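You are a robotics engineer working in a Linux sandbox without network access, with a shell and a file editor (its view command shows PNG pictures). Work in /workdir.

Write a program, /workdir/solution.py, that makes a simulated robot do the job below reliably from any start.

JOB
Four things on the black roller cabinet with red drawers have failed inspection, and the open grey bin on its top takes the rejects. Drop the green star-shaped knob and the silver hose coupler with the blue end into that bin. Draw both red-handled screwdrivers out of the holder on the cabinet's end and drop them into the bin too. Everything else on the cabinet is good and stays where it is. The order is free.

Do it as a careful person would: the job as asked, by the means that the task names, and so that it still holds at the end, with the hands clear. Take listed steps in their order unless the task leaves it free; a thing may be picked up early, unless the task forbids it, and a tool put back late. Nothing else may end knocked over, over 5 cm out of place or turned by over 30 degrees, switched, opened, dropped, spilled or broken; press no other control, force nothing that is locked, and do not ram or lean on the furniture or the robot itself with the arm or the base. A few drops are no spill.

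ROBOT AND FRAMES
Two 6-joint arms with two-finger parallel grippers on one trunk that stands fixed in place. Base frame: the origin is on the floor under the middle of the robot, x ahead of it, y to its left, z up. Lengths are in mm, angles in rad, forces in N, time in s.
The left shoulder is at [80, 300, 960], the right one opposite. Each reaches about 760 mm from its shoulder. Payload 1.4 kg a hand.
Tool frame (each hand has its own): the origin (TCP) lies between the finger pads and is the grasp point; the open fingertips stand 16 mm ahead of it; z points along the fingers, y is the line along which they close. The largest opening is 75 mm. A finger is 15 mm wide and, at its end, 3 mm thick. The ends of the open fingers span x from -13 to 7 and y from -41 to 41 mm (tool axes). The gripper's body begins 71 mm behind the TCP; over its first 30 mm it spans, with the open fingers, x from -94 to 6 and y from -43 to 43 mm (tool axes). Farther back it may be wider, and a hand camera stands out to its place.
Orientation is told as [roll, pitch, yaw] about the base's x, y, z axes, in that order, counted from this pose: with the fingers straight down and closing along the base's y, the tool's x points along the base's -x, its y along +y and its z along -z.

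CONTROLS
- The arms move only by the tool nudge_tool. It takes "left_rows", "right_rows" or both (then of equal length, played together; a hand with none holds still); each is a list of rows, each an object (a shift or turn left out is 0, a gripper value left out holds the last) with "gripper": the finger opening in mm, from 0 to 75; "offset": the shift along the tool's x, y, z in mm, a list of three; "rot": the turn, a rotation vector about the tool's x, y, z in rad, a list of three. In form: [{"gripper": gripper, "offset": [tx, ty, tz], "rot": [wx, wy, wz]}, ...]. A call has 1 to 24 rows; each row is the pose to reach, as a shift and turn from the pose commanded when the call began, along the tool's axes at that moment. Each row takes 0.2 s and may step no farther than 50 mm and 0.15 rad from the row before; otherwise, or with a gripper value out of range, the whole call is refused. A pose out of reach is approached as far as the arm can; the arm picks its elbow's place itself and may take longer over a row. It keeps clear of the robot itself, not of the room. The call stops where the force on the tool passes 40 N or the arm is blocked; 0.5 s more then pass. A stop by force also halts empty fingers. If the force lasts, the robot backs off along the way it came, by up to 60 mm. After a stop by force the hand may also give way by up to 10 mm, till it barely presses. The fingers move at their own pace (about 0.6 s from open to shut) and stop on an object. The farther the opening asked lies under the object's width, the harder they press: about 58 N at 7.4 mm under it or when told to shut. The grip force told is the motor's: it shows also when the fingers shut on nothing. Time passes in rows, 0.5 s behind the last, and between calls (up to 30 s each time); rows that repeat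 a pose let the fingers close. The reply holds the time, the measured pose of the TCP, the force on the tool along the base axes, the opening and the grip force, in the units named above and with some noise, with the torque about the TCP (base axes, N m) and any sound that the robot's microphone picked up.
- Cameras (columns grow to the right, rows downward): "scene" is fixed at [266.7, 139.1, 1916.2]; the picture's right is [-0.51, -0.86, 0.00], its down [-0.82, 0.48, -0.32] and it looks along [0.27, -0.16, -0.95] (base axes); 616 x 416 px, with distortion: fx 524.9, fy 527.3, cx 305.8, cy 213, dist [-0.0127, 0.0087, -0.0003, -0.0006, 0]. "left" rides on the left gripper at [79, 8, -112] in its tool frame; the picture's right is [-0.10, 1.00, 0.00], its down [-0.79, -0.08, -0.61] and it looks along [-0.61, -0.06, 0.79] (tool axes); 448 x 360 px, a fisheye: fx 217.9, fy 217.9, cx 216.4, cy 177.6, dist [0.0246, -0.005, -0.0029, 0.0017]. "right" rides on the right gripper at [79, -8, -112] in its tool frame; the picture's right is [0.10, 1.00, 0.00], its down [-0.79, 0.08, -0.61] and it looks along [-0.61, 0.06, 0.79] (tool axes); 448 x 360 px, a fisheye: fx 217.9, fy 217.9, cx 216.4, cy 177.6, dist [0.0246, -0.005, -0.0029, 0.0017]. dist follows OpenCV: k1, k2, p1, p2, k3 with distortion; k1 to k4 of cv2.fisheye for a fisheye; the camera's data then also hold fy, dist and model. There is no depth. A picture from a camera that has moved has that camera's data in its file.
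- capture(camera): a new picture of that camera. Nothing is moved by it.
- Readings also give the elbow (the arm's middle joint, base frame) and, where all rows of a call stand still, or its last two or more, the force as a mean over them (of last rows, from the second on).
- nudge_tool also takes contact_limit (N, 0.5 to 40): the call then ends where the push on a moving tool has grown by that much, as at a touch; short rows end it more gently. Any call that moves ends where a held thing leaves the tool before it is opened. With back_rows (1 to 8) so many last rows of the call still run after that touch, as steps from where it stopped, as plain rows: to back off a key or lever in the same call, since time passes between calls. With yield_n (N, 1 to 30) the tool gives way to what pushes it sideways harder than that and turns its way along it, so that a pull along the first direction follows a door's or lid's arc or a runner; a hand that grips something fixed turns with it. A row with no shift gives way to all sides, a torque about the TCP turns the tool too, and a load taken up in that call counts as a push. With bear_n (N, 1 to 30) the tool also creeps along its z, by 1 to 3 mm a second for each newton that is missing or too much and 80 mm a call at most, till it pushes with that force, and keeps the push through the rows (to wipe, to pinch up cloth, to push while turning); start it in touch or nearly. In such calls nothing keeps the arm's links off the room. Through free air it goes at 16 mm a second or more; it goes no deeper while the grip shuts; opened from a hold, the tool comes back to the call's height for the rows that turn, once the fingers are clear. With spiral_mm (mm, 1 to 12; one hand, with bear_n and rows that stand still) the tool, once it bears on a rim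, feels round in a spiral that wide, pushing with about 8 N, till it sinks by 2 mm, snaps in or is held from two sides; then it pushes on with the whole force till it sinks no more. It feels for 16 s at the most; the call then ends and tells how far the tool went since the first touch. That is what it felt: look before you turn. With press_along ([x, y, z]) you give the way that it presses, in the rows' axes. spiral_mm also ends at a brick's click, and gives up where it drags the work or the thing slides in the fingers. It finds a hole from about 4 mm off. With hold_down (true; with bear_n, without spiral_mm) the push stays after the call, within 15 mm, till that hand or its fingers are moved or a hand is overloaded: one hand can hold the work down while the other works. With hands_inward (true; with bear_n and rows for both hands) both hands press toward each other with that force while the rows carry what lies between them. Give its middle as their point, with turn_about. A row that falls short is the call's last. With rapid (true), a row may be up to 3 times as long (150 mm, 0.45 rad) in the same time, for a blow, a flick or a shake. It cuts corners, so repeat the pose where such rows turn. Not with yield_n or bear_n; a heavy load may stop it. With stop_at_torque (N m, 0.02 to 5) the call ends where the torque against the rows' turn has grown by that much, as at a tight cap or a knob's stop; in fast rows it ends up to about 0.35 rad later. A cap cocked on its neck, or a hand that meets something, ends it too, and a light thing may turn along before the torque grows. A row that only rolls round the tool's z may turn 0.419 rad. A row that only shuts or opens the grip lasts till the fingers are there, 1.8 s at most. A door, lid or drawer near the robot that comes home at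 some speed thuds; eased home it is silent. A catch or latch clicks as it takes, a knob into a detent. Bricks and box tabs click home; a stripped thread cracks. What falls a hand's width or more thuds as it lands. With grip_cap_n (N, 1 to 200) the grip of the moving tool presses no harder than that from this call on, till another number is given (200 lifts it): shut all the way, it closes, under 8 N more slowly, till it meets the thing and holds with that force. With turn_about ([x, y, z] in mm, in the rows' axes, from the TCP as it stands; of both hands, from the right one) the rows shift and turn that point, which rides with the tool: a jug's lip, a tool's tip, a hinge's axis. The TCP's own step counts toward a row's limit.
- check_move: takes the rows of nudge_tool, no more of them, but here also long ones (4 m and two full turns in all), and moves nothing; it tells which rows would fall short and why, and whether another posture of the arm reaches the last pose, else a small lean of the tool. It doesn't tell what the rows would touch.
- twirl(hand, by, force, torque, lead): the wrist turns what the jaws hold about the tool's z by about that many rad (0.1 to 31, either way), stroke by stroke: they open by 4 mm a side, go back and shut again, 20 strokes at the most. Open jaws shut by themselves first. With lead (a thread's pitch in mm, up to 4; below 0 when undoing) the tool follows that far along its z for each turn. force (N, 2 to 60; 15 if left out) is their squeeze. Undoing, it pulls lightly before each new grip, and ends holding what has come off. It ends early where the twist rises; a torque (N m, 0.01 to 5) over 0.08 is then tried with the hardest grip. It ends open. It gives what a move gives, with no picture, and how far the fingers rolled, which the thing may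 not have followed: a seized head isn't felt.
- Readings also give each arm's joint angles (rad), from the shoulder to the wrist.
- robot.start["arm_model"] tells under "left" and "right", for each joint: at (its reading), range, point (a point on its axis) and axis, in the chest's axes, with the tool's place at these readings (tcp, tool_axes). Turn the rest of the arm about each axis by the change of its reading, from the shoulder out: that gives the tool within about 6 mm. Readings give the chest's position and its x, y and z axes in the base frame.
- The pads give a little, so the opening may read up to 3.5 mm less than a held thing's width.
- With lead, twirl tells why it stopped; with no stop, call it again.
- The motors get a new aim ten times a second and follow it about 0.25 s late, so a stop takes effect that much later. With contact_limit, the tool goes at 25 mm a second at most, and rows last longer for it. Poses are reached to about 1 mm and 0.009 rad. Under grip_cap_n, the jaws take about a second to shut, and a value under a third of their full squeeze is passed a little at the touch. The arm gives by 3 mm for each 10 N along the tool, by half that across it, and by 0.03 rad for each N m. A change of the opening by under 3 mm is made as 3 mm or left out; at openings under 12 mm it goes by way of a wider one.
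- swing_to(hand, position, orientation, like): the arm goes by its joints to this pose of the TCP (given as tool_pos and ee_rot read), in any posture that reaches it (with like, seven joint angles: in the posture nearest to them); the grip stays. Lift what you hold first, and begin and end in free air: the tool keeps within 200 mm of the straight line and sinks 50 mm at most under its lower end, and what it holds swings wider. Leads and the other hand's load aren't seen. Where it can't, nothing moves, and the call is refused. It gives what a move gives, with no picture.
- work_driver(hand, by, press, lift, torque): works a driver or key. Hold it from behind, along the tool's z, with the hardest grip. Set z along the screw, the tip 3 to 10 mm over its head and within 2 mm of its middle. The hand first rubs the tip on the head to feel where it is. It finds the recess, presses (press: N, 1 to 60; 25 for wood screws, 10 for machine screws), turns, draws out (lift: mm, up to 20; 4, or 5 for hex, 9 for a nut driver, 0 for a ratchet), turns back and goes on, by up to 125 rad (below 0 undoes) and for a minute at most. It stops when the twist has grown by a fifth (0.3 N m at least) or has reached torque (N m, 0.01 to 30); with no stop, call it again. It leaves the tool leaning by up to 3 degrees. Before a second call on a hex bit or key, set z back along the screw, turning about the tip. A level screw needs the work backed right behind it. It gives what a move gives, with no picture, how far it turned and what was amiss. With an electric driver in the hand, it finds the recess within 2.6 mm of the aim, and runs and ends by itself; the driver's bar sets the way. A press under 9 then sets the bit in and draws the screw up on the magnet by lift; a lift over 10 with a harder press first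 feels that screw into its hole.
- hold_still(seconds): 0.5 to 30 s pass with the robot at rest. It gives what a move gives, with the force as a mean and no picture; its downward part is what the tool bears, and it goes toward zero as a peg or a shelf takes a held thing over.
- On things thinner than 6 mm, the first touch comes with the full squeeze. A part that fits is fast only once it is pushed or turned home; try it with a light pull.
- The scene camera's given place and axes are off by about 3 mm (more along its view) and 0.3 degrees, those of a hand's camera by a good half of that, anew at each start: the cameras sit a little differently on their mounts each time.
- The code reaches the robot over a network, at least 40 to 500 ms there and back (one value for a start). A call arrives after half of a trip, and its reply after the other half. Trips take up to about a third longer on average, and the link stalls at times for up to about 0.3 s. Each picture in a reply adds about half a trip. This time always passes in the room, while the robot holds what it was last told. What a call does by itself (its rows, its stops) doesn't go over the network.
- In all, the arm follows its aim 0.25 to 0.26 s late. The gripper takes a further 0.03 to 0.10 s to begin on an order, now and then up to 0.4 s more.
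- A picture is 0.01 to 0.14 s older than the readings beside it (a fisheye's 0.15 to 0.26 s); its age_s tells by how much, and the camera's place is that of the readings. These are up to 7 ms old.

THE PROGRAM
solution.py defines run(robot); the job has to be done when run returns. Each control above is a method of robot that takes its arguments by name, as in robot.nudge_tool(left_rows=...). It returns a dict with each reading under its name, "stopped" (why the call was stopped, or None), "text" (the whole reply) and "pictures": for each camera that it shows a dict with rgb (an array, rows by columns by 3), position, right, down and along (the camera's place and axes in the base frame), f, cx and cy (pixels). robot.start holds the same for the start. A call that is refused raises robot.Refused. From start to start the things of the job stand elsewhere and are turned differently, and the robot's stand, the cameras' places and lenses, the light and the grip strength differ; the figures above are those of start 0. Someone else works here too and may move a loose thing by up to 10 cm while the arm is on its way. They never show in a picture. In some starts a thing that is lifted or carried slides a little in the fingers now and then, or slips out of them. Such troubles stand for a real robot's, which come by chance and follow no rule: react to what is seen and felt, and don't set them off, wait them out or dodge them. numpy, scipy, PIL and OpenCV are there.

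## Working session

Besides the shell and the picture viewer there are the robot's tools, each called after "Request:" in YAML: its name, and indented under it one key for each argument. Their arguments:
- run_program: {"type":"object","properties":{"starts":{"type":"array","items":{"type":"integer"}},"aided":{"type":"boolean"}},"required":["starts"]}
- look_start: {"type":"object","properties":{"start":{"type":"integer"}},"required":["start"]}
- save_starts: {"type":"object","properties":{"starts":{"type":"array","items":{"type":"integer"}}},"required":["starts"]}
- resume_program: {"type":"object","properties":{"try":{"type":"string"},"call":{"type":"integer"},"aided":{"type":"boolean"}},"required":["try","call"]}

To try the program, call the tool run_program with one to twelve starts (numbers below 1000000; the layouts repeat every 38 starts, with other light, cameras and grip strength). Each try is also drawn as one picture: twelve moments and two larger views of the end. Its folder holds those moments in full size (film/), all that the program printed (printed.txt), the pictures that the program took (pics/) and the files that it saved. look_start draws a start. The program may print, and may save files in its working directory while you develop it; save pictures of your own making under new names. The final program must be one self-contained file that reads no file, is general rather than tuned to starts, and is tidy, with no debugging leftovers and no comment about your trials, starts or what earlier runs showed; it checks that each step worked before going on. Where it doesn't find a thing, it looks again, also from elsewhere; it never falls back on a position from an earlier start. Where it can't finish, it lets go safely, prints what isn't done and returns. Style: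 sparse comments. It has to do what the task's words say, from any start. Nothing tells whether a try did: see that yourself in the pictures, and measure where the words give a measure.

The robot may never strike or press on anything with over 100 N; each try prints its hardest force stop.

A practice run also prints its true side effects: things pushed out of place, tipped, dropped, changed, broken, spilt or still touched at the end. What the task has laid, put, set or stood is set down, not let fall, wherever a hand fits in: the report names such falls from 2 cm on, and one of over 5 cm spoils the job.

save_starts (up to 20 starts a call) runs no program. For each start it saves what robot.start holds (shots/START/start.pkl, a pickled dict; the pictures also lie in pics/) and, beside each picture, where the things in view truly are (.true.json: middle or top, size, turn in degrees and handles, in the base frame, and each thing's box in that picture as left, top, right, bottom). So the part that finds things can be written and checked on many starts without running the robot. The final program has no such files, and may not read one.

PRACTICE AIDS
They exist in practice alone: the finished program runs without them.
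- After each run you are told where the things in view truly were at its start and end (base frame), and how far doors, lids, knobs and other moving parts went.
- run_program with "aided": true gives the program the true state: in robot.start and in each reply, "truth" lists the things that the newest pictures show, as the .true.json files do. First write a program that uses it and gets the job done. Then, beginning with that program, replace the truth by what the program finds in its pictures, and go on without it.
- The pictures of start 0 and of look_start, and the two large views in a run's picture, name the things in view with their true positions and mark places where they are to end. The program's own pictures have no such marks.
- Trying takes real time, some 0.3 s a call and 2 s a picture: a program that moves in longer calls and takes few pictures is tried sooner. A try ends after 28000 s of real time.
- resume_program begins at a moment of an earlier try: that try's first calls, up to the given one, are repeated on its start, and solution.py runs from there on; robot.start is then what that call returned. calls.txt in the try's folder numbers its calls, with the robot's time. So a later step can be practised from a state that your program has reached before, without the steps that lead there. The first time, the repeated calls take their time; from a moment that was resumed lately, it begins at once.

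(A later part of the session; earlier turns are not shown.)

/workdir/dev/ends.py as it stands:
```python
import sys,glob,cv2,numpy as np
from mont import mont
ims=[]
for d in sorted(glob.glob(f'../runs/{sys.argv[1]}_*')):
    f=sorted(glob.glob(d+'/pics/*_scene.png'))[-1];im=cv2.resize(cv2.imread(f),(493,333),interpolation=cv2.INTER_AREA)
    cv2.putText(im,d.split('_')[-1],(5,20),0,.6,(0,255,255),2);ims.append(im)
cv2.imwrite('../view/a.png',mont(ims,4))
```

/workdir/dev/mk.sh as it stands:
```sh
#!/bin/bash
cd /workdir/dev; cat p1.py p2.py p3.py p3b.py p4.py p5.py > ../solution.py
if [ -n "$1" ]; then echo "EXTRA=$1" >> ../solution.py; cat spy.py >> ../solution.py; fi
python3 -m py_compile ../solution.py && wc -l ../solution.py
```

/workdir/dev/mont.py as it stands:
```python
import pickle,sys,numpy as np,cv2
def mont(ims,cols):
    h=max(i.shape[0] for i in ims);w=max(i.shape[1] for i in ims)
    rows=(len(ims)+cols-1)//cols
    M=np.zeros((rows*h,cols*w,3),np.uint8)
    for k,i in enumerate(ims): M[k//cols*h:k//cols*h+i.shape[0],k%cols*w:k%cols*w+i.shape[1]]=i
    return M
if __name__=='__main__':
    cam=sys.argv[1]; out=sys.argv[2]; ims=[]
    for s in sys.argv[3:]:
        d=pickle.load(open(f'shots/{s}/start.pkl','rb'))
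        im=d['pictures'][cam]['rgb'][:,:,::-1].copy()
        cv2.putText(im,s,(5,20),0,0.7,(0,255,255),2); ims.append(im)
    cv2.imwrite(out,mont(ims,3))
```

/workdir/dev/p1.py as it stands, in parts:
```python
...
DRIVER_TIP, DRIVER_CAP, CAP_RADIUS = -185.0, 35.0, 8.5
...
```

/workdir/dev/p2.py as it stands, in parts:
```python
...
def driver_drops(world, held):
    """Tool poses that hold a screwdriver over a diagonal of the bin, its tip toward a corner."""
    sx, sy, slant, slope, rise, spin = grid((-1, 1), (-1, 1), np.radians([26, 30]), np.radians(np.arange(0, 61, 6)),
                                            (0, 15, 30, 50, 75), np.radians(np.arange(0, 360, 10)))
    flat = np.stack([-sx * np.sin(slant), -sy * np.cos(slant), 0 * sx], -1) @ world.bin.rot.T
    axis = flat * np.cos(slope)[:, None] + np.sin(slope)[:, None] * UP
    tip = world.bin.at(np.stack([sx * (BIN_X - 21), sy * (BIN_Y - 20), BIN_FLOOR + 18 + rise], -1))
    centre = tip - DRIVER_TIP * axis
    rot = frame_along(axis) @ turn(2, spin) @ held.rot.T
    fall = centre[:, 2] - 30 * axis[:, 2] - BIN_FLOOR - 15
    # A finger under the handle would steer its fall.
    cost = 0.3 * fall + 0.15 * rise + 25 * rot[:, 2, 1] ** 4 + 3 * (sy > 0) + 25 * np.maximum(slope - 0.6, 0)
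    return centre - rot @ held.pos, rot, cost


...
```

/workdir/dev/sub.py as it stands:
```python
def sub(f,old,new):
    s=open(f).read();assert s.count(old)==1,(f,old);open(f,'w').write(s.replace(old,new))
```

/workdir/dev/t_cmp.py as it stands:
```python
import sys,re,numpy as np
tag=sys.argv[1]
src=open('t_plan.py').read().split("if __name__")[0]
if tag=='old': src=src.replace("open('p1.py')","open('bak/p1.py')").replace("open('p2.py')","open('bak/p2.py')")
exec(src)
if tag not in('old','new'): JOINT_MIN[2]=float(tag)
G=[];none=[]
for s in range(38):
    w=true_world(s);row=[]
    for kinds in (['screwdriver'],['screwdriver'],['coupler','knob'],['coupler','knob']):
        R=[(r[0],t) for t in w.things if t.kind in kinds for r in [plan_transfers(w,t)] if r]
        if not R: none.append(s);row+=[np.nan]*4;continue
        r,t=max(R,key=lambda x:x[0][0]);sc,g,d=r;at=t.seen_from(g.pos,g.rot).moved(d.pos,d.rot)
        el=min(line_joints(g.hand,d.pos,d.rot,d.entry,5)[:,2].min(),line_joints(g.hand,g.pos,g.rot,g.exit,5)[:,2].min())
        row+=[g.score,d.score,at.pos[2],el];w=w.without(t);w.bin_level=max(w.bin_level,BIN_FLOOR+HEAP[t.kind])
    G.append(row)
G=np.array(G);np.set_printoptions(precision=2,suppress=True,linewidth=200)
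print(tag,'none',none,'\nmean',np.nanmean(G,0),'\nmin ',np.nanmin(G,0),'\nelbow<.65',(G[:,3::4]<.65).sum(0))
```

```bash
cd /workdir/dev && cp p*.py bak/ && python3 - <<'E'
from sub import sub
sub('p2.py','''    centre = tip - DRIVER_TIP * axis
''','''    # The tip slides ahead as the handle falls, and needs room for that.
    centre = tip - DRIVER_TIP * axis + np.maximum(160 * (1 - np.cos(slope)) - 12, 0)[:, None] * flat
''')
E
python3 t_cmp.py new > /tmp/b.txt & python3 t_plan.py 0 3 6 8 9 12 19 20 27 29 36 37 | cut -d'|' -f1,2; wait; cat /tmp/b.txt
```

```text
0 S l g-14 d-42 pit24 z1045 sl42 tip921 yz0.7 | S l g-0 d-42 pit30 z1058 sl48 tip921 yz0.4 
3 S l g-8 d-37 pit36 z1028 sl30 tip936 yz0.7 | S l g-0 d-35 pit48 z1045 sl42 tip921 yz0.0 
6 S l g-8 d-38 pit30 z1028 sl30 tip936 yz0.7 | S l g-0 d-34 pit48 z1030 sl36 tip921 yz0.5 
8 S l g-11 d-42 pit30 z1058 sl48 tip921 yz0.3 | S l g-0 d-37 pit42 z1045 sl42 tip921 yz0.3 
9 S l g-18 d-44 pit24 z1058 sl48 tip921 yz0.5 | S l g-2 d-38 pit42 z1045 sl42 tip921 yz0.4 
12 S l g-11 d-41 pit30 z1045 sl42 tip921 yz0.7 | S l g-0 d-40 pit42 z1045 sl42 tip921 yz0.5 
19 S r g-14 d-42 pit18 z1045 sl42 tip921 yz0.7 | S l g-0 d-36 pit42 z1045 sl42 tip921 yz0.2 
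20 S l g-8 d-42 pit30 z1058 sl48 tip921 yz0.4 | S l g-0 d-40 pit42 z1045 sl42 tip921 yz0.2 
27 S l g-8 d-42 pit30 z1045 sl42 tip921 yz0.7 | S l g-0 d-40 pit42 z1045 sl42 tip921 yz0.5 
29 S l g-11 d-42 pit30 z1045 sl42 tip921 yz0.7 | S l g-0 d-40 pit42 z1045 sl42 tip921 yz0.5 
36 S r g-15 d-38 pit18 z1028 sl30 tip936 yz0.7 | S l g-0 d-35 pit48 z1045 sl42 tip921 yz0.2 
37 S l g-8 d-33 pit36 z1030 sl36 tip921 yz0.6 | S l g-0 d-34 pit36 z1030 sl36 tip921 yz0.6 
new none [12] 
mean [ -11.42  -34.9  1016.36    0.87   -0.12  -33.65 1019.81    0.87   -3.29  -10.16  979.52    0.94  -11.95   -7.91  991.73    0.95] 
min  [-19.18 -43.91 978.17   0.76  -1.98 -42.4  993.17   0.77 -19.26 -18.92 961.83   0.72 -32.57 -19.77 968.17   0.8 ] 
elbow<.65 [0 0 0 0]
```

```bash
cd /workdir/dev && ./mk.sh
```

```text
1371 ../solution.py
```

Request:
run_program:
  starts: [1140,1143,1146,1148,1149,1152,1159,1160,1167,1169,1176,1177]

```text
start 1140: the program ran to its end; ended at 202 s after 91 calls; force stops 0; side effects: none; picture: runs/017_start1140/film.png
truly, at the start (base frame, mm): quick coupler middle [461.0, 11.0, 932.0], turned -16.0 degrees; order bin middle [641.0, -50.0, 950.0], turned -43.0 degrees; star knob middle [535.0, 72.0, 910.0], turned -99.0 degrees; screwdriver middle [565.0, 210.0, 910.0], turned 153.0 degrees; screwdriver middle [590.0, 235.0, 910.0], turned 153.0 degrees; impact socket middle [516.0, -71.0, 813.0], turned 45.0 degrees; impact socket middle [481.0, -35.0, 813.0], turned 45.0 degrees; top cabinet drawer middle [709.0, -203.0, 810.0], slid to 0.0 (shut 0.0, open 360.0); bearing flange middle [742.0, -269.0, 930.0], turned 45.0 degrees; fifth cabinet drawer middle [710.0, -202.0, 730.0], slid to 0.0 (shut 0.0, open 360.0);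 fourth cabinet drawer middle [710.0, -202.0, 650.0], slid to 0.0 (shut 0.0, open 360.0); shop rag middle [793.0, -191.0, 912.0], its own corners [[877.0, -219.0, 901.0], [821.0, -136.0, 901.0], [710.0, -220.0, 936.0], [799.0, -143.0, 906.0]], 44% lying open; push rod middle [825.0, -331.0, 904.0], turned 60.0 degrees
truly, at the end (base frame, mm): quick coupler middle [595.0, -102.0, 925.0], turned -172.0 degrees; order bin middle [643.0, -51.0, 950.0], turned -44.0 degrees; star knob middle [607.0, -53.0, 914.0], turned -98.0 degrees; screwdriver middle [680.0, -87.0, 916.0], turned -137.0 degrees; screwdriver middle [645.0, -53.0, 916.0], turned -114.0 degrees
truly, parts that move: top cabinet drawer slides from 0 (shut) to 360 (open) mm: 0 at the start, 0 to 0 on the way, 0 at the end; fifth cabinet drawer slides from 0 (shut) to 360 (open) mm: 0 at the start, 0 to 0 on the way, 0 at the end; fourth cabinet drawer slides from 0 (shut) to 360 (open) mm: 0 at the start, 0 to 0 on the way, 0 at the end; wrench socket turns from 0 (shut) to 360 (open) degrees: -0 at the start, -0 to -0 on the way, -0 at the end; wrench trigger slides from 0 (shut) to 6 (open) mm: -0 at the start, -0 to -0 on the way, -0 at the end; wrench direction slider slides from 0 (shut) to 16 (open) mm: 0 at the start, 0 to 0 on the way, 0 at the end
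In the bin: 2 screwdriver.
In the bin: 1 coupler.
In the bin: 1 knob.

start 1143: the program ran to its end; ended at 200 s after 91 calls; force stops 0; side effects: none; picture: runs/017_start1143/film.png
truly, at the start (base frame, mm): quick coupler middle [436.0, 57.0, 932.0], turned 119.0 degrees; order bin middle [607.0, 25.0, 950.0], turned 131.0 degrees; star knob middle [504.0, 105.0, 910.0], turned 148.0 degrees; screwdriver middle [494.0, 281.0, 910.0], turned 153.0 degrees; screwdriver middle [519.0, 305.0, 910.0], turned 153.0 degrees; impact socket middle [516.0, -71.0, 813.0], turned 45.0 degrees; impact socket middle [481.0, -35.0, 813.0], turned 45.0 degrees; bearing flange middle [672.0, -198.0, 930.0], turned 45.0 degrees; impact socket middle [410.0, 35.0, 813.0], turned 45.0 degrees; top cabinet drawer middle [639.0, -132.0, 810.0], slid to 0.0 (shut 0.0, open 360.0); impact socket middle [445.0, 0.0, 813.0], turned 45.0 degrees; fifth cabinet drawer middle [639.0, -132.0, 730.0], slid to 0.0 (shut 0.0, open 360.0); push rod middle [754.0, -260.0, 904.0], turned 60.0 degrees; shop rag middle [722.0, -120.0, 912.0], its own corners [[806.0, -148.0, 901.0], [750.0, -65.0, 901.0], [639.0, -150.0, 936.0], [728.0, -72.0, 906.0]], 44% lying open; fourth cabinet drawer middle [639.0, -132.0, 650.0], slid to 0.0 (shut 0.0, open 360.0); wrench battery pack middle [783.0, -398.0, 969.0], turned 145.0 degrees
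truly, at the end (base frame, mm): quick coupler middle [574.0, 35.0, 933.0], turned 159.0 degrees; order bin middle [607.0, 26.0, 950.0], turned 130.0 degrees; star knob middle [623.0, -20.0, 927.0], turned 162.0 degrees; screwdriver middle [622.0, 8.0, 916.0], turned 25.0 degrees; screwdriver middle [568.0, 71.0, 916.0], turned 44.0 degrees
truly, parts that move: top cabinet drawer slides from 0 (shut) to 360 (open) mm: 0 at the start, 0 to 0 on the way, 0 at the end; fifth cabinet drawer slides from 0 (shut) to 360 (open) mm: 0 at the start, 0 to 0 on the way, 0 at the end; fourth cabinet drawer slides from 0 (shut) to 360 (open) mm: 0 at the start, 0 to 0 on the way, 0 at the end; wrench socket turns from 0 (shut) to 360 (open) degrees: -0 at the start, -0 to -0 on the way, -0 at the end; wrench trigger slides from 0 (shut) to 6 (open) mm: -0 at the start, -0 to -0 on the way, -0 at the end; wrench direction slider slides from 0 (shut) to 16 (open) mm: 0 at the start, 0 to 0 on the way, 0 at the end
In the bin: 2 screwdriver.
In the bin: 1 coupler.
In the bin: 1 knob.

start 1146: the program ran to its end; ended at 198 s after 89 calls; force stops 0; side effects: none; picture: runs/017_start1146/film.png
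truly, at the start (base frame, mm): quick coupler middle [394.0, -87.0, 932.0], turned -152.0 degrees; order bin middle [618.0, 58.0, 950.0], turned 152.0 degrees; star knob middle [464.0, 133.0, 910.0], turned -24.0 degrees; screwdriver middle [459.0, 245.0, 910.0], turned 153.0 degrees; screwdriver middle [484.0, 270.0, 910.0], turned 153.0 degrees; impact socket middle [445.0, -71.0, 813.0], turned 45.0 degrees; impact socket middle [410.0, -35.0, 813.0], turned 45.0 degrees; impact socket middle [375.0, 0.0, 813.0], turned 45.0 degrees; top cabinet drawer middle [603.0, -168.0, 810.0], slid to 0.0 (shut 0.0, open 360.0); bearing flange middle [636.0, -233.0, 930.0], turned 45.0 degrees; fifth cabinet drawer middle [604.0, -167.0, 730.0], slid to 0.0 (shut 0.0, open 360.0); fourth cabinet drawer middle [604.0, -167.0, 650.0], slid to 0.0 (shut 0.0, open 360.0); shop rag middle [687.0, -156.0, 912.0], its own corners [[771.0, -184.0, 901.0], [715.0, -100.0, 901.0], [604.0, -185.0, 936.0], [693.0, -108.0, 906.0]], 44% lying open; push rod middle [719.0, -296.0, 904.0], turned 60.0 degrees
truly, at the end (base frame, mm): quick coupler middle [581.0, -16.0, 921.0], turned 100.0 degrees; order bin middle [616.0, 55.0, 950.0], turned 152.0 degrees; star knob middle [615.0, 40.0, 914.0], turned -16.0 degrees; screwdriver middle [657.0, 35.0, 916.0], turned 70.0 degrees; screwdriver middle [564.0, 81.0, 916.0], turned -122.0 degrees
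truly, parts that move: top cabinet drawer slides from 0 (shut) to 360 (open) mm: 0 at the start, 0 to 0 on the way, 0 at the end; fifth cabinet drawer slides from 0 (shut) to 360 (open) mm: 0 at the start, 0 to 0 on the way, 0 at the end; fourth cabinet drawer slides from 0 (shut) to 360 (open) mm: 0 at the start, 0 to 0 on the way, 0 at the end; wrench socket turns from 0 (shut) to 360 (open) degrees: -0 at the start, -0 to -0 on the way, -0 at the end; wrench trigger slides from 0 (shut) to 6 (open) mm: -0 at the start, -0 to -0 on the way, -0 at the end; wrench direction slider slides from 0 (shut) to 16 (open) mm: 0 at the start, 0 to 0 on the way, 0 at the end
In the bin: 2 screwdriver.
In the bin: 1 coupler.
In the bin: 1 knob.

start 1148: the program ran to its end; ended at 251 s after 103 calls; force stops 0; side effects: none; picture: runs/017_start1148/film.png
truly, at the start (base frame, mm): quick coupler middle [375.0, 4.0, 932.0], turned 59.0 degrees; order bin middle [637.0, -52.0, 950.0], turned 134.0 degrees; star knob middle [582.0, 119.0, 910.0], turned 12.0 degrees; screwdriver middle [530.0, 245.0, 910.0], turned 153.0 degrees; screwdriver middle [554.0, 270.0, 910.0], turned 153.0 degrees; impact socket middle [516.0, -71.0, 813.0], turned 45.0 degrees; impact socket middle [481.0, -35.0, 813.0], turned 45.0 degrees; impact socket middle [445.0, 0.0, 813.0], turned 45.0 degrees; top cabinet drawer middle [674.0, -168.0, 810.0], slid to 0.0 (shut 0.0, open 360.0); bearing flange middle [707.0, -233.0, 930.0], turned 45.0 degrees; fifth cabinet drawer middle [674.0, -167.0, 730.0], slid to 0.0 (shut 0.0, open 360.0); fourth cabinet drawer middle [674.0, -167.0, 650.0], slid to 0.0 (shut 0.0, open 360.0); shop rag middle [758.0, -156.0, 912.0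], its own corners [[842.0, -184.0, 901.0], [785.0, -100.0, 901.0], [675.0, -185.0, 936.0], [763.0, -108.0, 906.0]], 44% lying open; push rod middle [790.0, -296.0, 904.0], turned 60.0 degrees
truly, at the end (base frame, mm): quick coupler middle [688.0, 30.0, 921.0], turned 46.0 degrees; order bin middle [637.0, -51.0, 950.0], turned 134.0 degrees; star knob middle [645.0, -105.0, 914.0], turned 9.0 degrees; screwdriver middle [644.0, -65.0, 916.0], turned 19.0 degrees; screwdriver middle [596.0, -10.0, 916.0], turned 47.0 degrees
truly, parts that move: top cabinet drawer slides from 0 (shut) to 360 (open) mm: 0 at the start, 0 to 0 on the way, 0 at the end; fifth cabinet drawer slides from 0 (shut) to 360 (open) mm: 0 at the start, 0 to 0 on the way, 0 at the end; fourth cabinet drawer slides from 0 (shut) to 360 (open) mm: 0 at the start, 0 to 0 on the way, 0 at the end; wrench socket turns from 0 (shut) to 360 (open) degrees: -0 at the start, -0 to -0 on the way, -0 at the end; wrench trigger slides from 0 (shut) to 6 (open) mm: -0 at the start, -0 to -0 on the way, -0 at the end; wrench direction slider slides from 0 (shut) to 16 (open) mm: 0 at the start, 0 to 0 on the way, 0 at the end
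The coupler is not where it was.
In the bin: 2 screwdriver.
In the bin: 1 coupler.
In the bin: 1 knob.

start 1149: the program ran to its end; ended at 226 s after 91 calls; force stops 0; side effects: none; picture: runs/017_start1149/film.png
truly, at the start (base frame, mm): quick coupler middle [395.0, -63.0, 932.0], turned 22.0 degrees; order bin middle [612.0, -97.0, 950.0], turned 110.0 degrees; star knob middle [493.0, 31.0, 910.0], turned 28.0 degrees; screwdriver middle [530.0, 175.0, 910.0], turned 153.0 degrees; screwdriver middle [554.0, 199.0, 910.0], turned 153.0 degrees; top cabinet drawer middle [674.0, -238.0, 810.0], slid to 0.0 (shut 0.0, open 360.0); bearing flange middle [707.0, -304.0, 930.0], turned 45.0 degrees; fifth cabinet drawer middle [674.0, -238.0, 730.0], slid to 0.0 (shut 0.0, open 360.0); fourth cabinet drawer middle [674.0, -238.0, 650.0], slid to 0.0 (shut 0.0, open 360.0)
truly, at the end (base frame, mm): quick coupler middle [578.0, -104.0, 921.0], turned 109.0 degrees; order bin middle [612.0, -96.0, 950.0], turned 109.0 degrees; star knob middle [674.0, -99.0, 914.0], turned 140.0 degrees; screwdriver middle [616.0, -54.0, 935.0], turned 7.0 degrees; screwdriver middle [626.0, -139.0, 916.0], turned 8.0 degrees
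truly, parts that move: top cabinet drawer slides from 0 (shut) to 360 (open) mm: 0 at the start, 0 to 0 on the way, 0 at the end; fifth cabinet drawer slides from 0 (shut) to 360 (open) mm: 0 at the start, 0 to 0 on the way, 0 at the end; fourth cabinet drawer slides from 0 (shut) to 360 (open) mm: 0 at the start, 0 to 0 on the way, 0 at the end; wrench socket turns from 0 (shut) to 360 (open) degrees: -0 at the start, -0 to -0 on the way, -0 at the end; wrench trigger slides from 0 (shut) to 6 (open) mm: -0 at the start, -0 to -0 on the way, -0 at the end
In the bin: 2 screwdriver.
In the bin: 1 coupler.
In the bin: 1 knob.

start 1152: the program ran to its end; ended at 201 s after 91 calls; force stops 0; side effects: none; picture: runs/017_start1152/film.png
truly, at the start (base frame, mm): quick coupler middle [431.0, -28.0, 932.0], turned 78.0 degrees; order bin middle [629.0, 21.0, 950.0], turned -28.0 degrees; star knob middle [534.0, 146.0, 910.0], turned 62.0 degrees; screwdriver middle [530.0, 245.0, 910.0], turned 153.0 degrees; screwdriver middle [554.0, 270.0, 910.0], turned 153.0 degrees; impact socket middle [516.0, -71.0, 813.0], turned 45.0 degrees; impact socket middle [481.0, -35.0, 813.0], turned 45.0 degrees; impact socket middle [445.0, 0.0, 813.0], turned 45.0 degrees; top cabinet drawer middle [674.0, -168.0, 810.0], slid to 0.0 (shut 0.0, open 360.0); bearing flange middle [707.0, -233.0, 930.0], turned 45.0 degrees; fifth cabinet drawer middle [674.0, -167.0, 730.0], slid to 0.0 (shut 0.0, open 360.0); fourth cabinet drawer middle [674.0, -167.0, 650.0], slid to 0.0 (shut 0.0, open 360.0); shop rag middle [758.0, -156.0, 912.0], its own corners [[842.0, -184.0, 901.0], [785.0, -100.0, 901.0], [675.0, -185.0, 936.0], [763.0, -108.0, 906.0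]], 44% lying open; push rod middle [790.0, -296.0, 904.0], turned 60.0 degrees; wrench battery pack middle [818.0, -433.0, 969.0], turned 145.0 degrees
truly, at the end (base frame, mm): quick coupler middle [622.0, -52.0, 921.0], turned -47.0 degrees; order bin middle [631.0, 23.0, 950.0], turned -29.0 degrees; star knob middle [649.0, 37.0, 914.0], turned 66.0 degrees; screwdriver middle [679.0, -4.0, 916.0], turned -119.0 degrees; screwdriver middle [594.0, 46.0, 916.0], turned 51.0 degrees
truly, parts that move: top cabinet drawer slides from 0 (shut) to 360 (open) mm: 0 at the start, 0 to 0 on the way, 0 at the end; fifth cabinet drawer slides from 0 (shut) to 360 (open) mm: 0 at the start, 0 to 0 on the way, 0 at the end; fourth cabinet drawer slides from 0 (shut) to 360 (open) mm: 0 at the start, 0 to 0 on the way, 0 at the end; wrench socket turns from 0 (shut) to 360 (open) degrees: -0 at the start, -0 to -0 on the way, -0 at the end; wrench trigger slides from 0 (shut) to 6 (open) mm: -0 at the start, -0 to -0 on the way, -0 at the end; wrench direction slider slides from 0 (shut) to 16 (open) mm: 0 at the start, 0 to 0 on the way, 0 at the end
In the bin: 2 screwdriver.
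In the bin: 1 coupler.
In the bin: 1 knob.

start 1159: the program ran to its end; ended at 202 s after 90 calls; force stops 0; side effects: none; picture: runs/017_start1159/film.png
truly, at the start (base frame, mm): quick coupler middle [473.0, -216.0, 932.0], turned -94.0 degrees; order bin middle [649.0, -58.0, 950.0], turned 48.0 degrees; star knob middle [431.0, -42.0, 910.0], turned -173.0 degrees; screwdriver middle [494.0, 139.0, 910.0], turned 153.0 degrees; screwdriver middle [519.0, 164.0, 910.0], turned 153.0 degrees; top cabinet drawer middle [639.0, -274.0, 810.0], slid to 0.0 (shut 0.0, open 360.0); bearing flange middle [672.0, -339.0, 930.0], turned 45.0 degrees; fifth cabinet drawer middle [639.0, -273.0, 730.0], slid to 0.0 (shut 0.0, open 360.0); fourth cabinet drawer middle [639.0, -273.0, 650.0], slid to 0.0 (shut 0.0, open 360.0); shop rag middle [722.0, -262.0, 912.0], its own corners [[806.0, -290.0, 901.0], [750.0, -206.0, 901.0], [639.0, -291.0, 936.0], [728.0, -214.0, 906.0]], 44% lying open
truly, at the end (base frame, mm): quick coupler middle [724.0, -75.0, 921.0], turned 12.0 degrees; order bin middle [649.0, -58.0, 950.0], turned 48.0 degrees; star knob middle [675.0, -52.0, 914.0], turned -27.0 degrees; screwdriver middle [632.0, -70.0, 916.0], turned -66.0 degrees; screwdriver middle [627.0, -99.0, 935.0], turned -34.0 degrees; bearing flange middle [672.0, -339.0, 930.0], turned 45.0 degrees
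truly, parts that move: top cabinet drawer slides from 0 (shut) to 360 (open) mm: 0 at the start, 0 to 0 on the way, 0 at the end; fifth cabinet drawer slides from 0 (shut) to 360 (open) mm: 0 at the start, 0 to 0 on the way, 0 at the end; fourth cabinet drawer slides from 0 (shut) to 360 (open) mm: 0 at the start, 0 to 0 on the way, 0 at the end; wrench socket turns from 0 (shut) to 360 (open) degrees: -0 at the start, -0 to -0 on the way, -0 at the end; wrench trigger slides from 0 (shut) to 6 (open) mm: -0 at the start, -0 to -0 on the way, -0 at the end; third cabinet drawer slides from 0 (shut) to 360 (open) mm: 0 at the start, 0 to 0 on the way, 0 at the end; wrench direction slider slides from 0 (shut) to 16 (open) mm: 0 at the start, 0 to 0 on the way, 0 at the end
In the bin: 2 screwdriver.
In the bin: 1 coupler.
In the bin: 1 knob.

start 1160: the program ran to its end; ended at 248 s after 108 calls; force stops 0; side effects: none; picture: runs/017_start1160/film.png
truly, at the start (base frame, mm): quick coupler middle [413.0, -55.0, 932.0], turned 109.0 degrees; order bin middle [643.0, -60.0, 950.0], turned 139.0 degrees; star knob middle [471.0, 1.0, 910.0], turned -72.0 degrees; screwdriver middle [494.0, 210.0, 910.0], turned 153.0 degrees; screwdriver middle [519.0, 235.0, 910.0], turned 153.0 degrees; impact socket middle [445.0, -71.0, 813.0], turned 45.0 degrees; impact socket middle [410.0, -35.0, 813.0], turned 45.0 degrees; top cabinet drawer middle [639.0, -203.0, 810.0], slid to 0.0 (shut 0.0, open 360.0); bearing flange middle [672.0, -269.0, 930.0], turned 45.0 degrees; fifth cabinet drawer middle [639.0, -202.0, 730.0], slid to 0.0 (shut 0.0, open 360.0); fourth cabinet drawer middle [639.0, -202.0, 650.0], slid to 0.0 (shut 0.0, open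 360.0); shop rag middle [722.0, -191.0, 912.0], its own corners [[806.0, -219.0, 901.0], [750.0, -136.0, 901.0], [639.0, -220.0, 936.0], [728.0, -143.0, 906.0]], 44% lying open
truly, at the end (base frame, mm): quick coupler middle [594.0, -124.0, 921.0], turned -119.0 degrees; order bin middle [641.0, -59.0, 950.0], turned 138.0 degrees; star knob middle [636.0, -66.0, 914.0], turned -166.0 degrees; screwdriver middle [603.0, -20.0, 934.0], turned 55.0 degrees; screwdriver middle [681.0, -96.0, 916.0], turned 49.0 degrees
truly, parts that move: top cabinet drawer slides from 0 (shut) to 360 (open) mm: 0 at the start, 0 to 0 on the way, 0 at the end; fifth cabinet drawer slides from 0 (shut) to 360 (open) mm: 0 at the start, 0 to 0 on the way, 0 at the end; fourth cabinet drawer slides from 0 (shut) to 360 (open) mm: 0 at the start, 0 to 0 on the way, 0 at the end; wrench socket turns from 0 (shut) to 360 (open) degrees: -0 at the start, -0 to -0 on the way, -0 at the end; wrench trigger slides from 0 (shut) to 6 (open) mm: -0 at the start, -0 to -0 on the way, -0 at the end; wrench direction slider slides from 0 (shut) to 16 (open) mm: 0 at the start, 0 to 0 on the way, 0 at the end; third cabinet drawer slides from 0 (shut) to 360 (open) mm: 0 at the start, 0 to 0 on the way, 0 at the end
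The coupler is not where it was.
In the bin: 2 screwdriver.
In the bin: 1 coupler.
In the bin: 1 knob.

start 1167: the program ran to its end; ended at 251 s after 113 calls; force stops 0; side effects: none; picture: runs/017_start1167/film.png
truly, at the start (base frame, mm): quick coupler middle [421.0, -18.0, 932.0], turned 165.0 degrees; order bin middle [588.0, -63.0, 950.0], turned 135.0 degrees; star knob middle [490.0, 103.0, 910.0], turned -69.0 degrees; screwdriver middle [494.0, 210.0, 910.0], turned 153.0 degrees; screwdriver middle [519.0, 235.0, 910.0], turned 153.0 degrees; impact socket middle [445.0, -71.0, 813.0], turned 45.0 degrees; impact socket middle [410.0, -35.0, 813.0], turned 45.0 degrees; top cabinet drawer middle [639.0, -203.0, 810.0], slid to 0.0 (shut 0.0, open 360.0); bearing flange middle [672.0, -269.0, 930.0], turned 45.0 degrees; fifth cabinet drawer middle [639.0, -202.0, 730.0], slid to 0.0 (shut 0.0, open 360.0); fourth cabinet drawer middle [639.0, -202.0, 650.0], slid to 0.0 (shut 0.0, open 360.0); shop rag middle [722.0, -191.0, 912.0], its own corners [[806.0, -219.0, 901.0], [750.0, -136.0, 901.0], [639.0, -220.0, 936.0], [728.0, -143.0, 906.0]], 44% lying open; push rod middle [754.0, -331.0, 904.0], turned 60.0 degrees
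truly, at the end (base frame, mm): quick coupler middle [622.0, -62.0, 921.0], turned -161.0 degrees; order bin middle [586.0, -64.0, 950.0], turned 135.0 degrees; star knob middle [528.0, -103.0, 914.0], turned -89.0 degrees; screwdriver middle [626.0, -93.0, 934.0], turned 34.0 degrees; screwdriver middle [561.0, -8.0, 936.0], turned 48.0 degrees
truly, parts that move: top cabinet drawer slides from 0 (shut) to 360 (open) mm: 0 at the start, 0 to 0 on the way, 0 at the end; fifth cabinet drawer slides from 0 (shut) to 360 (open) mm: 0 at the start, 0 to 0 on the way, 0 at the end; fourth cabinet drawer slides from 0 (shut) to 360 (open) mm: 0 at the start, 0 to 0 on the way, 0 at the end; wrench socket turns from 0 (shut) to 360 (open) degrees: -0 at the start, -0 to -0 on the way, -0 at the end; wrench trigger slides from 0 (shut) to 6 (open) mm: -0 at the start, -0 to -0 on the way, -0 at the end; wrench direction slider slides from 0 (shut) to 16 (open) mm: 0 at the start, 0 to 0 on the way, 0 at the end
The knob could not be gripped.
In the bin: 2 screwdriver.
In the bin: 1 coupler.
In the bin: 1 knob.

start 1169: the program ran to its end; ended at 253 s after 130 calls; force stops 0; side effects: none; picture: runs/017_start1169/film.png
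truly, at the start (base frame, mm): quick coupler middle [436.0, 21.0, 932.0], turned 139.0 degrees; order bin middle [605.0, -54.0, 950.0], turned 159.0 degrees; star knob middle [487.0, 79.0, 910.0], turned -27.0 degrees; screwdriver middle [530.0, 245.0, 910.0], turned 153.0 degrees; screwdriver middle [554.0, 270.0, 910.0], turned 153.0 degrees; impact socket middle [481.0, -35.0, 813.0], turned 45.0 degrees; impact socket middle [445.0, 0.0, 813.0], turned 45.0 degrees; top cabinet drawer middle [674.0, -168.0, 810.0], slid to 0.0 (shut 0.0, open 360.0); bearing flange middle [707.0, -233.0, 930.0], turned 45.0 degrees; fifth cabinet drawer middle [674.0, -167.0, 730.0], slid to 0.0 (shut 0.0, open 360.0); fourth cabinet drawer middle [674.0, -167.0, 650.0], slid to 0.0 (shut 0.0, open 360.0); shop rag middle [758.0, -156.0, 912.0], its own corners [[842.0, -184.0, 901.0], [785.0, -100.0, 901.0], [675.0, -185.0, 936.0], [763.0, -108.0, 906.0]], 44% lying open; push rod middle [790.0, -296.0, 904.0], turned 60.0 degrees; wrench battery pack middle [818.0, -433.0, 969.0], turned 145.0 degrees
truly, at the end (base frame, mm): quick coupler middle [565.0, -53.0, 921.0], turned -110.0 degrees; order bin middle [605.0, -54.0, 950.0], turned 159.0 degrees; star knob middle [540.0, -98.0, 914.0], turned 7.0 degrees; screwdriver middle [632.0, -64.0, 916.0], turned 49.0 degrees; screwdriver middle [615.0, -61.0, 932.0], turned -83.0 degrees
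truly, parts that move: top cabinet drawer slides from 0 (shut) to 360 (open) mm: 0 at the start, 0 to 0 on the way, 0 at the end; fifth cabinet drawer slides from 0 (shut) to 360 (open) mm: 0 at the start, 0 to 0 on the way, 0 at the end; fourth cabinet drawer slides from 0 (shut) to 360 (open) mm: 0 at the start, 0 to 0 on the way, 0 at the end; wrench socket turns from 0 (shut) to 360 (open) degrees: -0 at the start, -0 to -0 on the way, -0 at the end; wrench trigger slides from 0 (shut) to 6 (open) mm: -0 at the start, -0 to -0 on the way, -0 at the end
In the bin: 2 screwdriver.
Let go in the bin and not found outside it, but not seen there either: 1 coupler.
In the bin: 1 knob.

start 1176: the program ran to its end; ended at 199 s after 89 calls; force stops 0; side effects: none; picture: runs/017_start1176/film.png
truly, at the start (base frame, mm): quick coupler middle [409.0, -114.0, 932.0], turned -37.0 degrees; order bin middle [584.0, -47.0, 950.0], turned 131.0 degrees; star knob middle [356.0, -63.0, 910.0], turned -103.0 degrees; screwdriver middle [459.0, 175.0, 910.0], turned 153.0 degrees; screwdriver middle [484.0, 199.0, 910.0], turned 153.0 degrees; top cabinet drawer middle [603.0, -238.0, 810.0], slid to 0.0 (shut 0.0, open 360.0); bearing flange middle [636.0, -304.0, 930.0], turned 45.0 degrees; fifth cabinet drawer middle [604.0, -238.0, 730.0], slid to 0.0 (shut 0.0, open 360.0); fourth cabinet drawer middle [604.0, -238.0, 650.0], slid to 0.0 (shut 0.0, open 360.0); shop rag middle [687.0, -226.0, 912.0], its own corners [[771.0, -254.0, 901.0], [715.0, -171.0, 901.0], [604.0, -256.0, 936.0], [693.0, -179.0, 906.0]], 44% lying open; push rod middle [719.0, -366.0, 904.0], turned 60.0 degrees; third cabinet drawer middle [596.0, -245.0, 546.0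], slid to 0.0 (shut 0.0, open 360.0)
truly, at the end (base frame, mm): quick coupler middle [552.0, -90.0, 921.0], turned -68.0 degrees; order bin middle [584.0, -47.0, 950.0], turned 131.0 degrees; star knob middle [626.0, -39.0, 914.0], turned 71.0 degrees; screwdriver middle [619.0, -85.0, 916.0], turned 35.0 degrees; screwdriver middle [566.0, -20.0, 916.0], turned 26.0 degrees; bearing flange middle [636.0, -304.0, 930.0], turned 45.0 degrees
truly, parts that move: top cabinet drawer slides from 0 (shut) to 360 (open) mm: 0 at the start, 0 to 0 on the way, 0 at the end; fifth cabinet drawer slides from 0 (shut) to 360 (open) mm: 0 at the start, 0 to 0 on the way, 0 at the end; fourth cabinet drawer slides from 0 (shut) to 360 (open) mm: 0 at the start, 0 to 0 on the way, 0 at the end; third cabinet drawer slides from 0 (shut) to 360 (open) mm: 0 at the start, 0 to 0 on the way, 0 at the end; wrench socket turns from 0 (shut) to 360 (open) degrees: -0 at the start, -0 to -0 on the way, -0 at the end; wrench trigger slides from 0 (shut) to 6 (open) mm: -0 at the start, -0 to -0 on the way, -0 at the end; wrench direction slider slides from 0 (shut) to 16 (open) mm: 0 at the start, 0 to 0 on the way, 0 at the end
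In the bin: 2 screwdriver.
In the bin: 1 coupler.
In the bin: 1 knob.

start 1177: the program ran to its end; ended at 222 s after 92 calls; force stops 0; side effects: none; picture: runs/017_start1177/film.png
truly, at the start (base frame, mm): quick coupler middle [387.0, -38.0, 932.0], turned -27.0 degrees; order bin middle [565.0, 28.0, 950.0], turned 146.0 degrees; star knob middle [383.0, 65.0, 910.0], turned 158.0 degrees; screwdriver middle [459.0, 245.0, 910.0], turned 153.0 degrees; screwdriver middle [484.0, 270.0, 910.0], turned 153.0 degrees; impact socket middle [445.0, -71.0, 813.0], turned 45.0 degrees; impact socket middle [410.0, -35.0, 813.0], turned 45.0 degrees; impact socket middle [375.0, 0.0, 813.0], turned 45.0 degrees; top cabinet drawer middle [603.0, -168.0, 810.0], slid to 0.0 (shut 0.0, open 360.0); bearing flange middle [636.0, -233.0, 930.0], turned 45.0 degrees; fifth cabinet drawer middle [604.0, -167.0, 730.0], slid to 0.0 (shut 0.0, open 360.0); fourth cabinet drawer middle [604.0, -167.0, 650.0], slid to 0.0 (shut 0.0, open 360.0); shop rag middle [687.0, -156.0, 912.0], its own corners [[771.0, -184.0, 901.0], [715.0, -100.0, 901.0], [604.0, -185.0, 936.0], [693.0, -108.0, 906.0]], 44% lying open; push rod middle [719.0, -296.0, 904.0], turned 60.0 degrees
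truly, at the end (base frame, mm): quick coupler middle [534.0, 25.0, 921.0], turned -128.0 degrees; order bin middle [564.0, 25.0, 950.0], turned 146.0 degrees; star knob middle [328.0, 4.0, 910.0], turned 159.0 degrees; screwdriver middle [591.0, 8.0, 916.0], turned 47.0 degrees; screwdriver middle [576.0, 22.0, 931.0], turned -96.0 degrees
truly, parts that move: top cabinet drawer slides from 0 (shut) to 360 (open) mm: 0 at the start, 0 to 0 on the way, 0 at the end; fifth cabinet drawer slides from 0 (shut) to 360 (open) mm: 0 at the start, 0 to 0 on the way, 0 at the end; fourth cabinet drawer slides from 0 (shut) to 360 (open) mm: 0 at the start, 0 to 0 on the way, 0 at the end; wrench socket turns from 0 (shut) to 360 (open) degrees: -0 at the start, -0 to -0 on the way, -0 at the end; wrench trigger slides from 0 (shut) to 6 (open) mm: -0 at the start, -0 to -0 on the way, -0 at the end; wrench direction slider slides from 0 (shut) to 16 (open) mm: 0 at the start, 0 to 0 on the way, 0 at the end
The knob could not be gripped.
What is left is out of the hands' reach.
In the bin: 2 screwdriver.
In the bin: 1 coupler.
Not done: 1 knob not in the bin.
```

```bash
cd /workdir/dev && python3 ends.py 017 && ls /workdir/runs | tail -20 && cat /workdir/runs/017_start1177/printed.txt
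```

```text
016_start536
016_start575
016_start614
016_start653
016_start692
016_start731
016_start770
016_start809
017_start1140
017_start1143
017_start1146
017_start1148
017_start1149
017_start1152
017_start1159
017_start1160
017_start1167
017_start1169
017_start1176
017_start1177
The knob could not be gripped.
What is left is out of the hands' reach.
In the bin: 2 screwdriver.
In the bin: 1 coupler.
Not done: 1 knob not in the bin.
```

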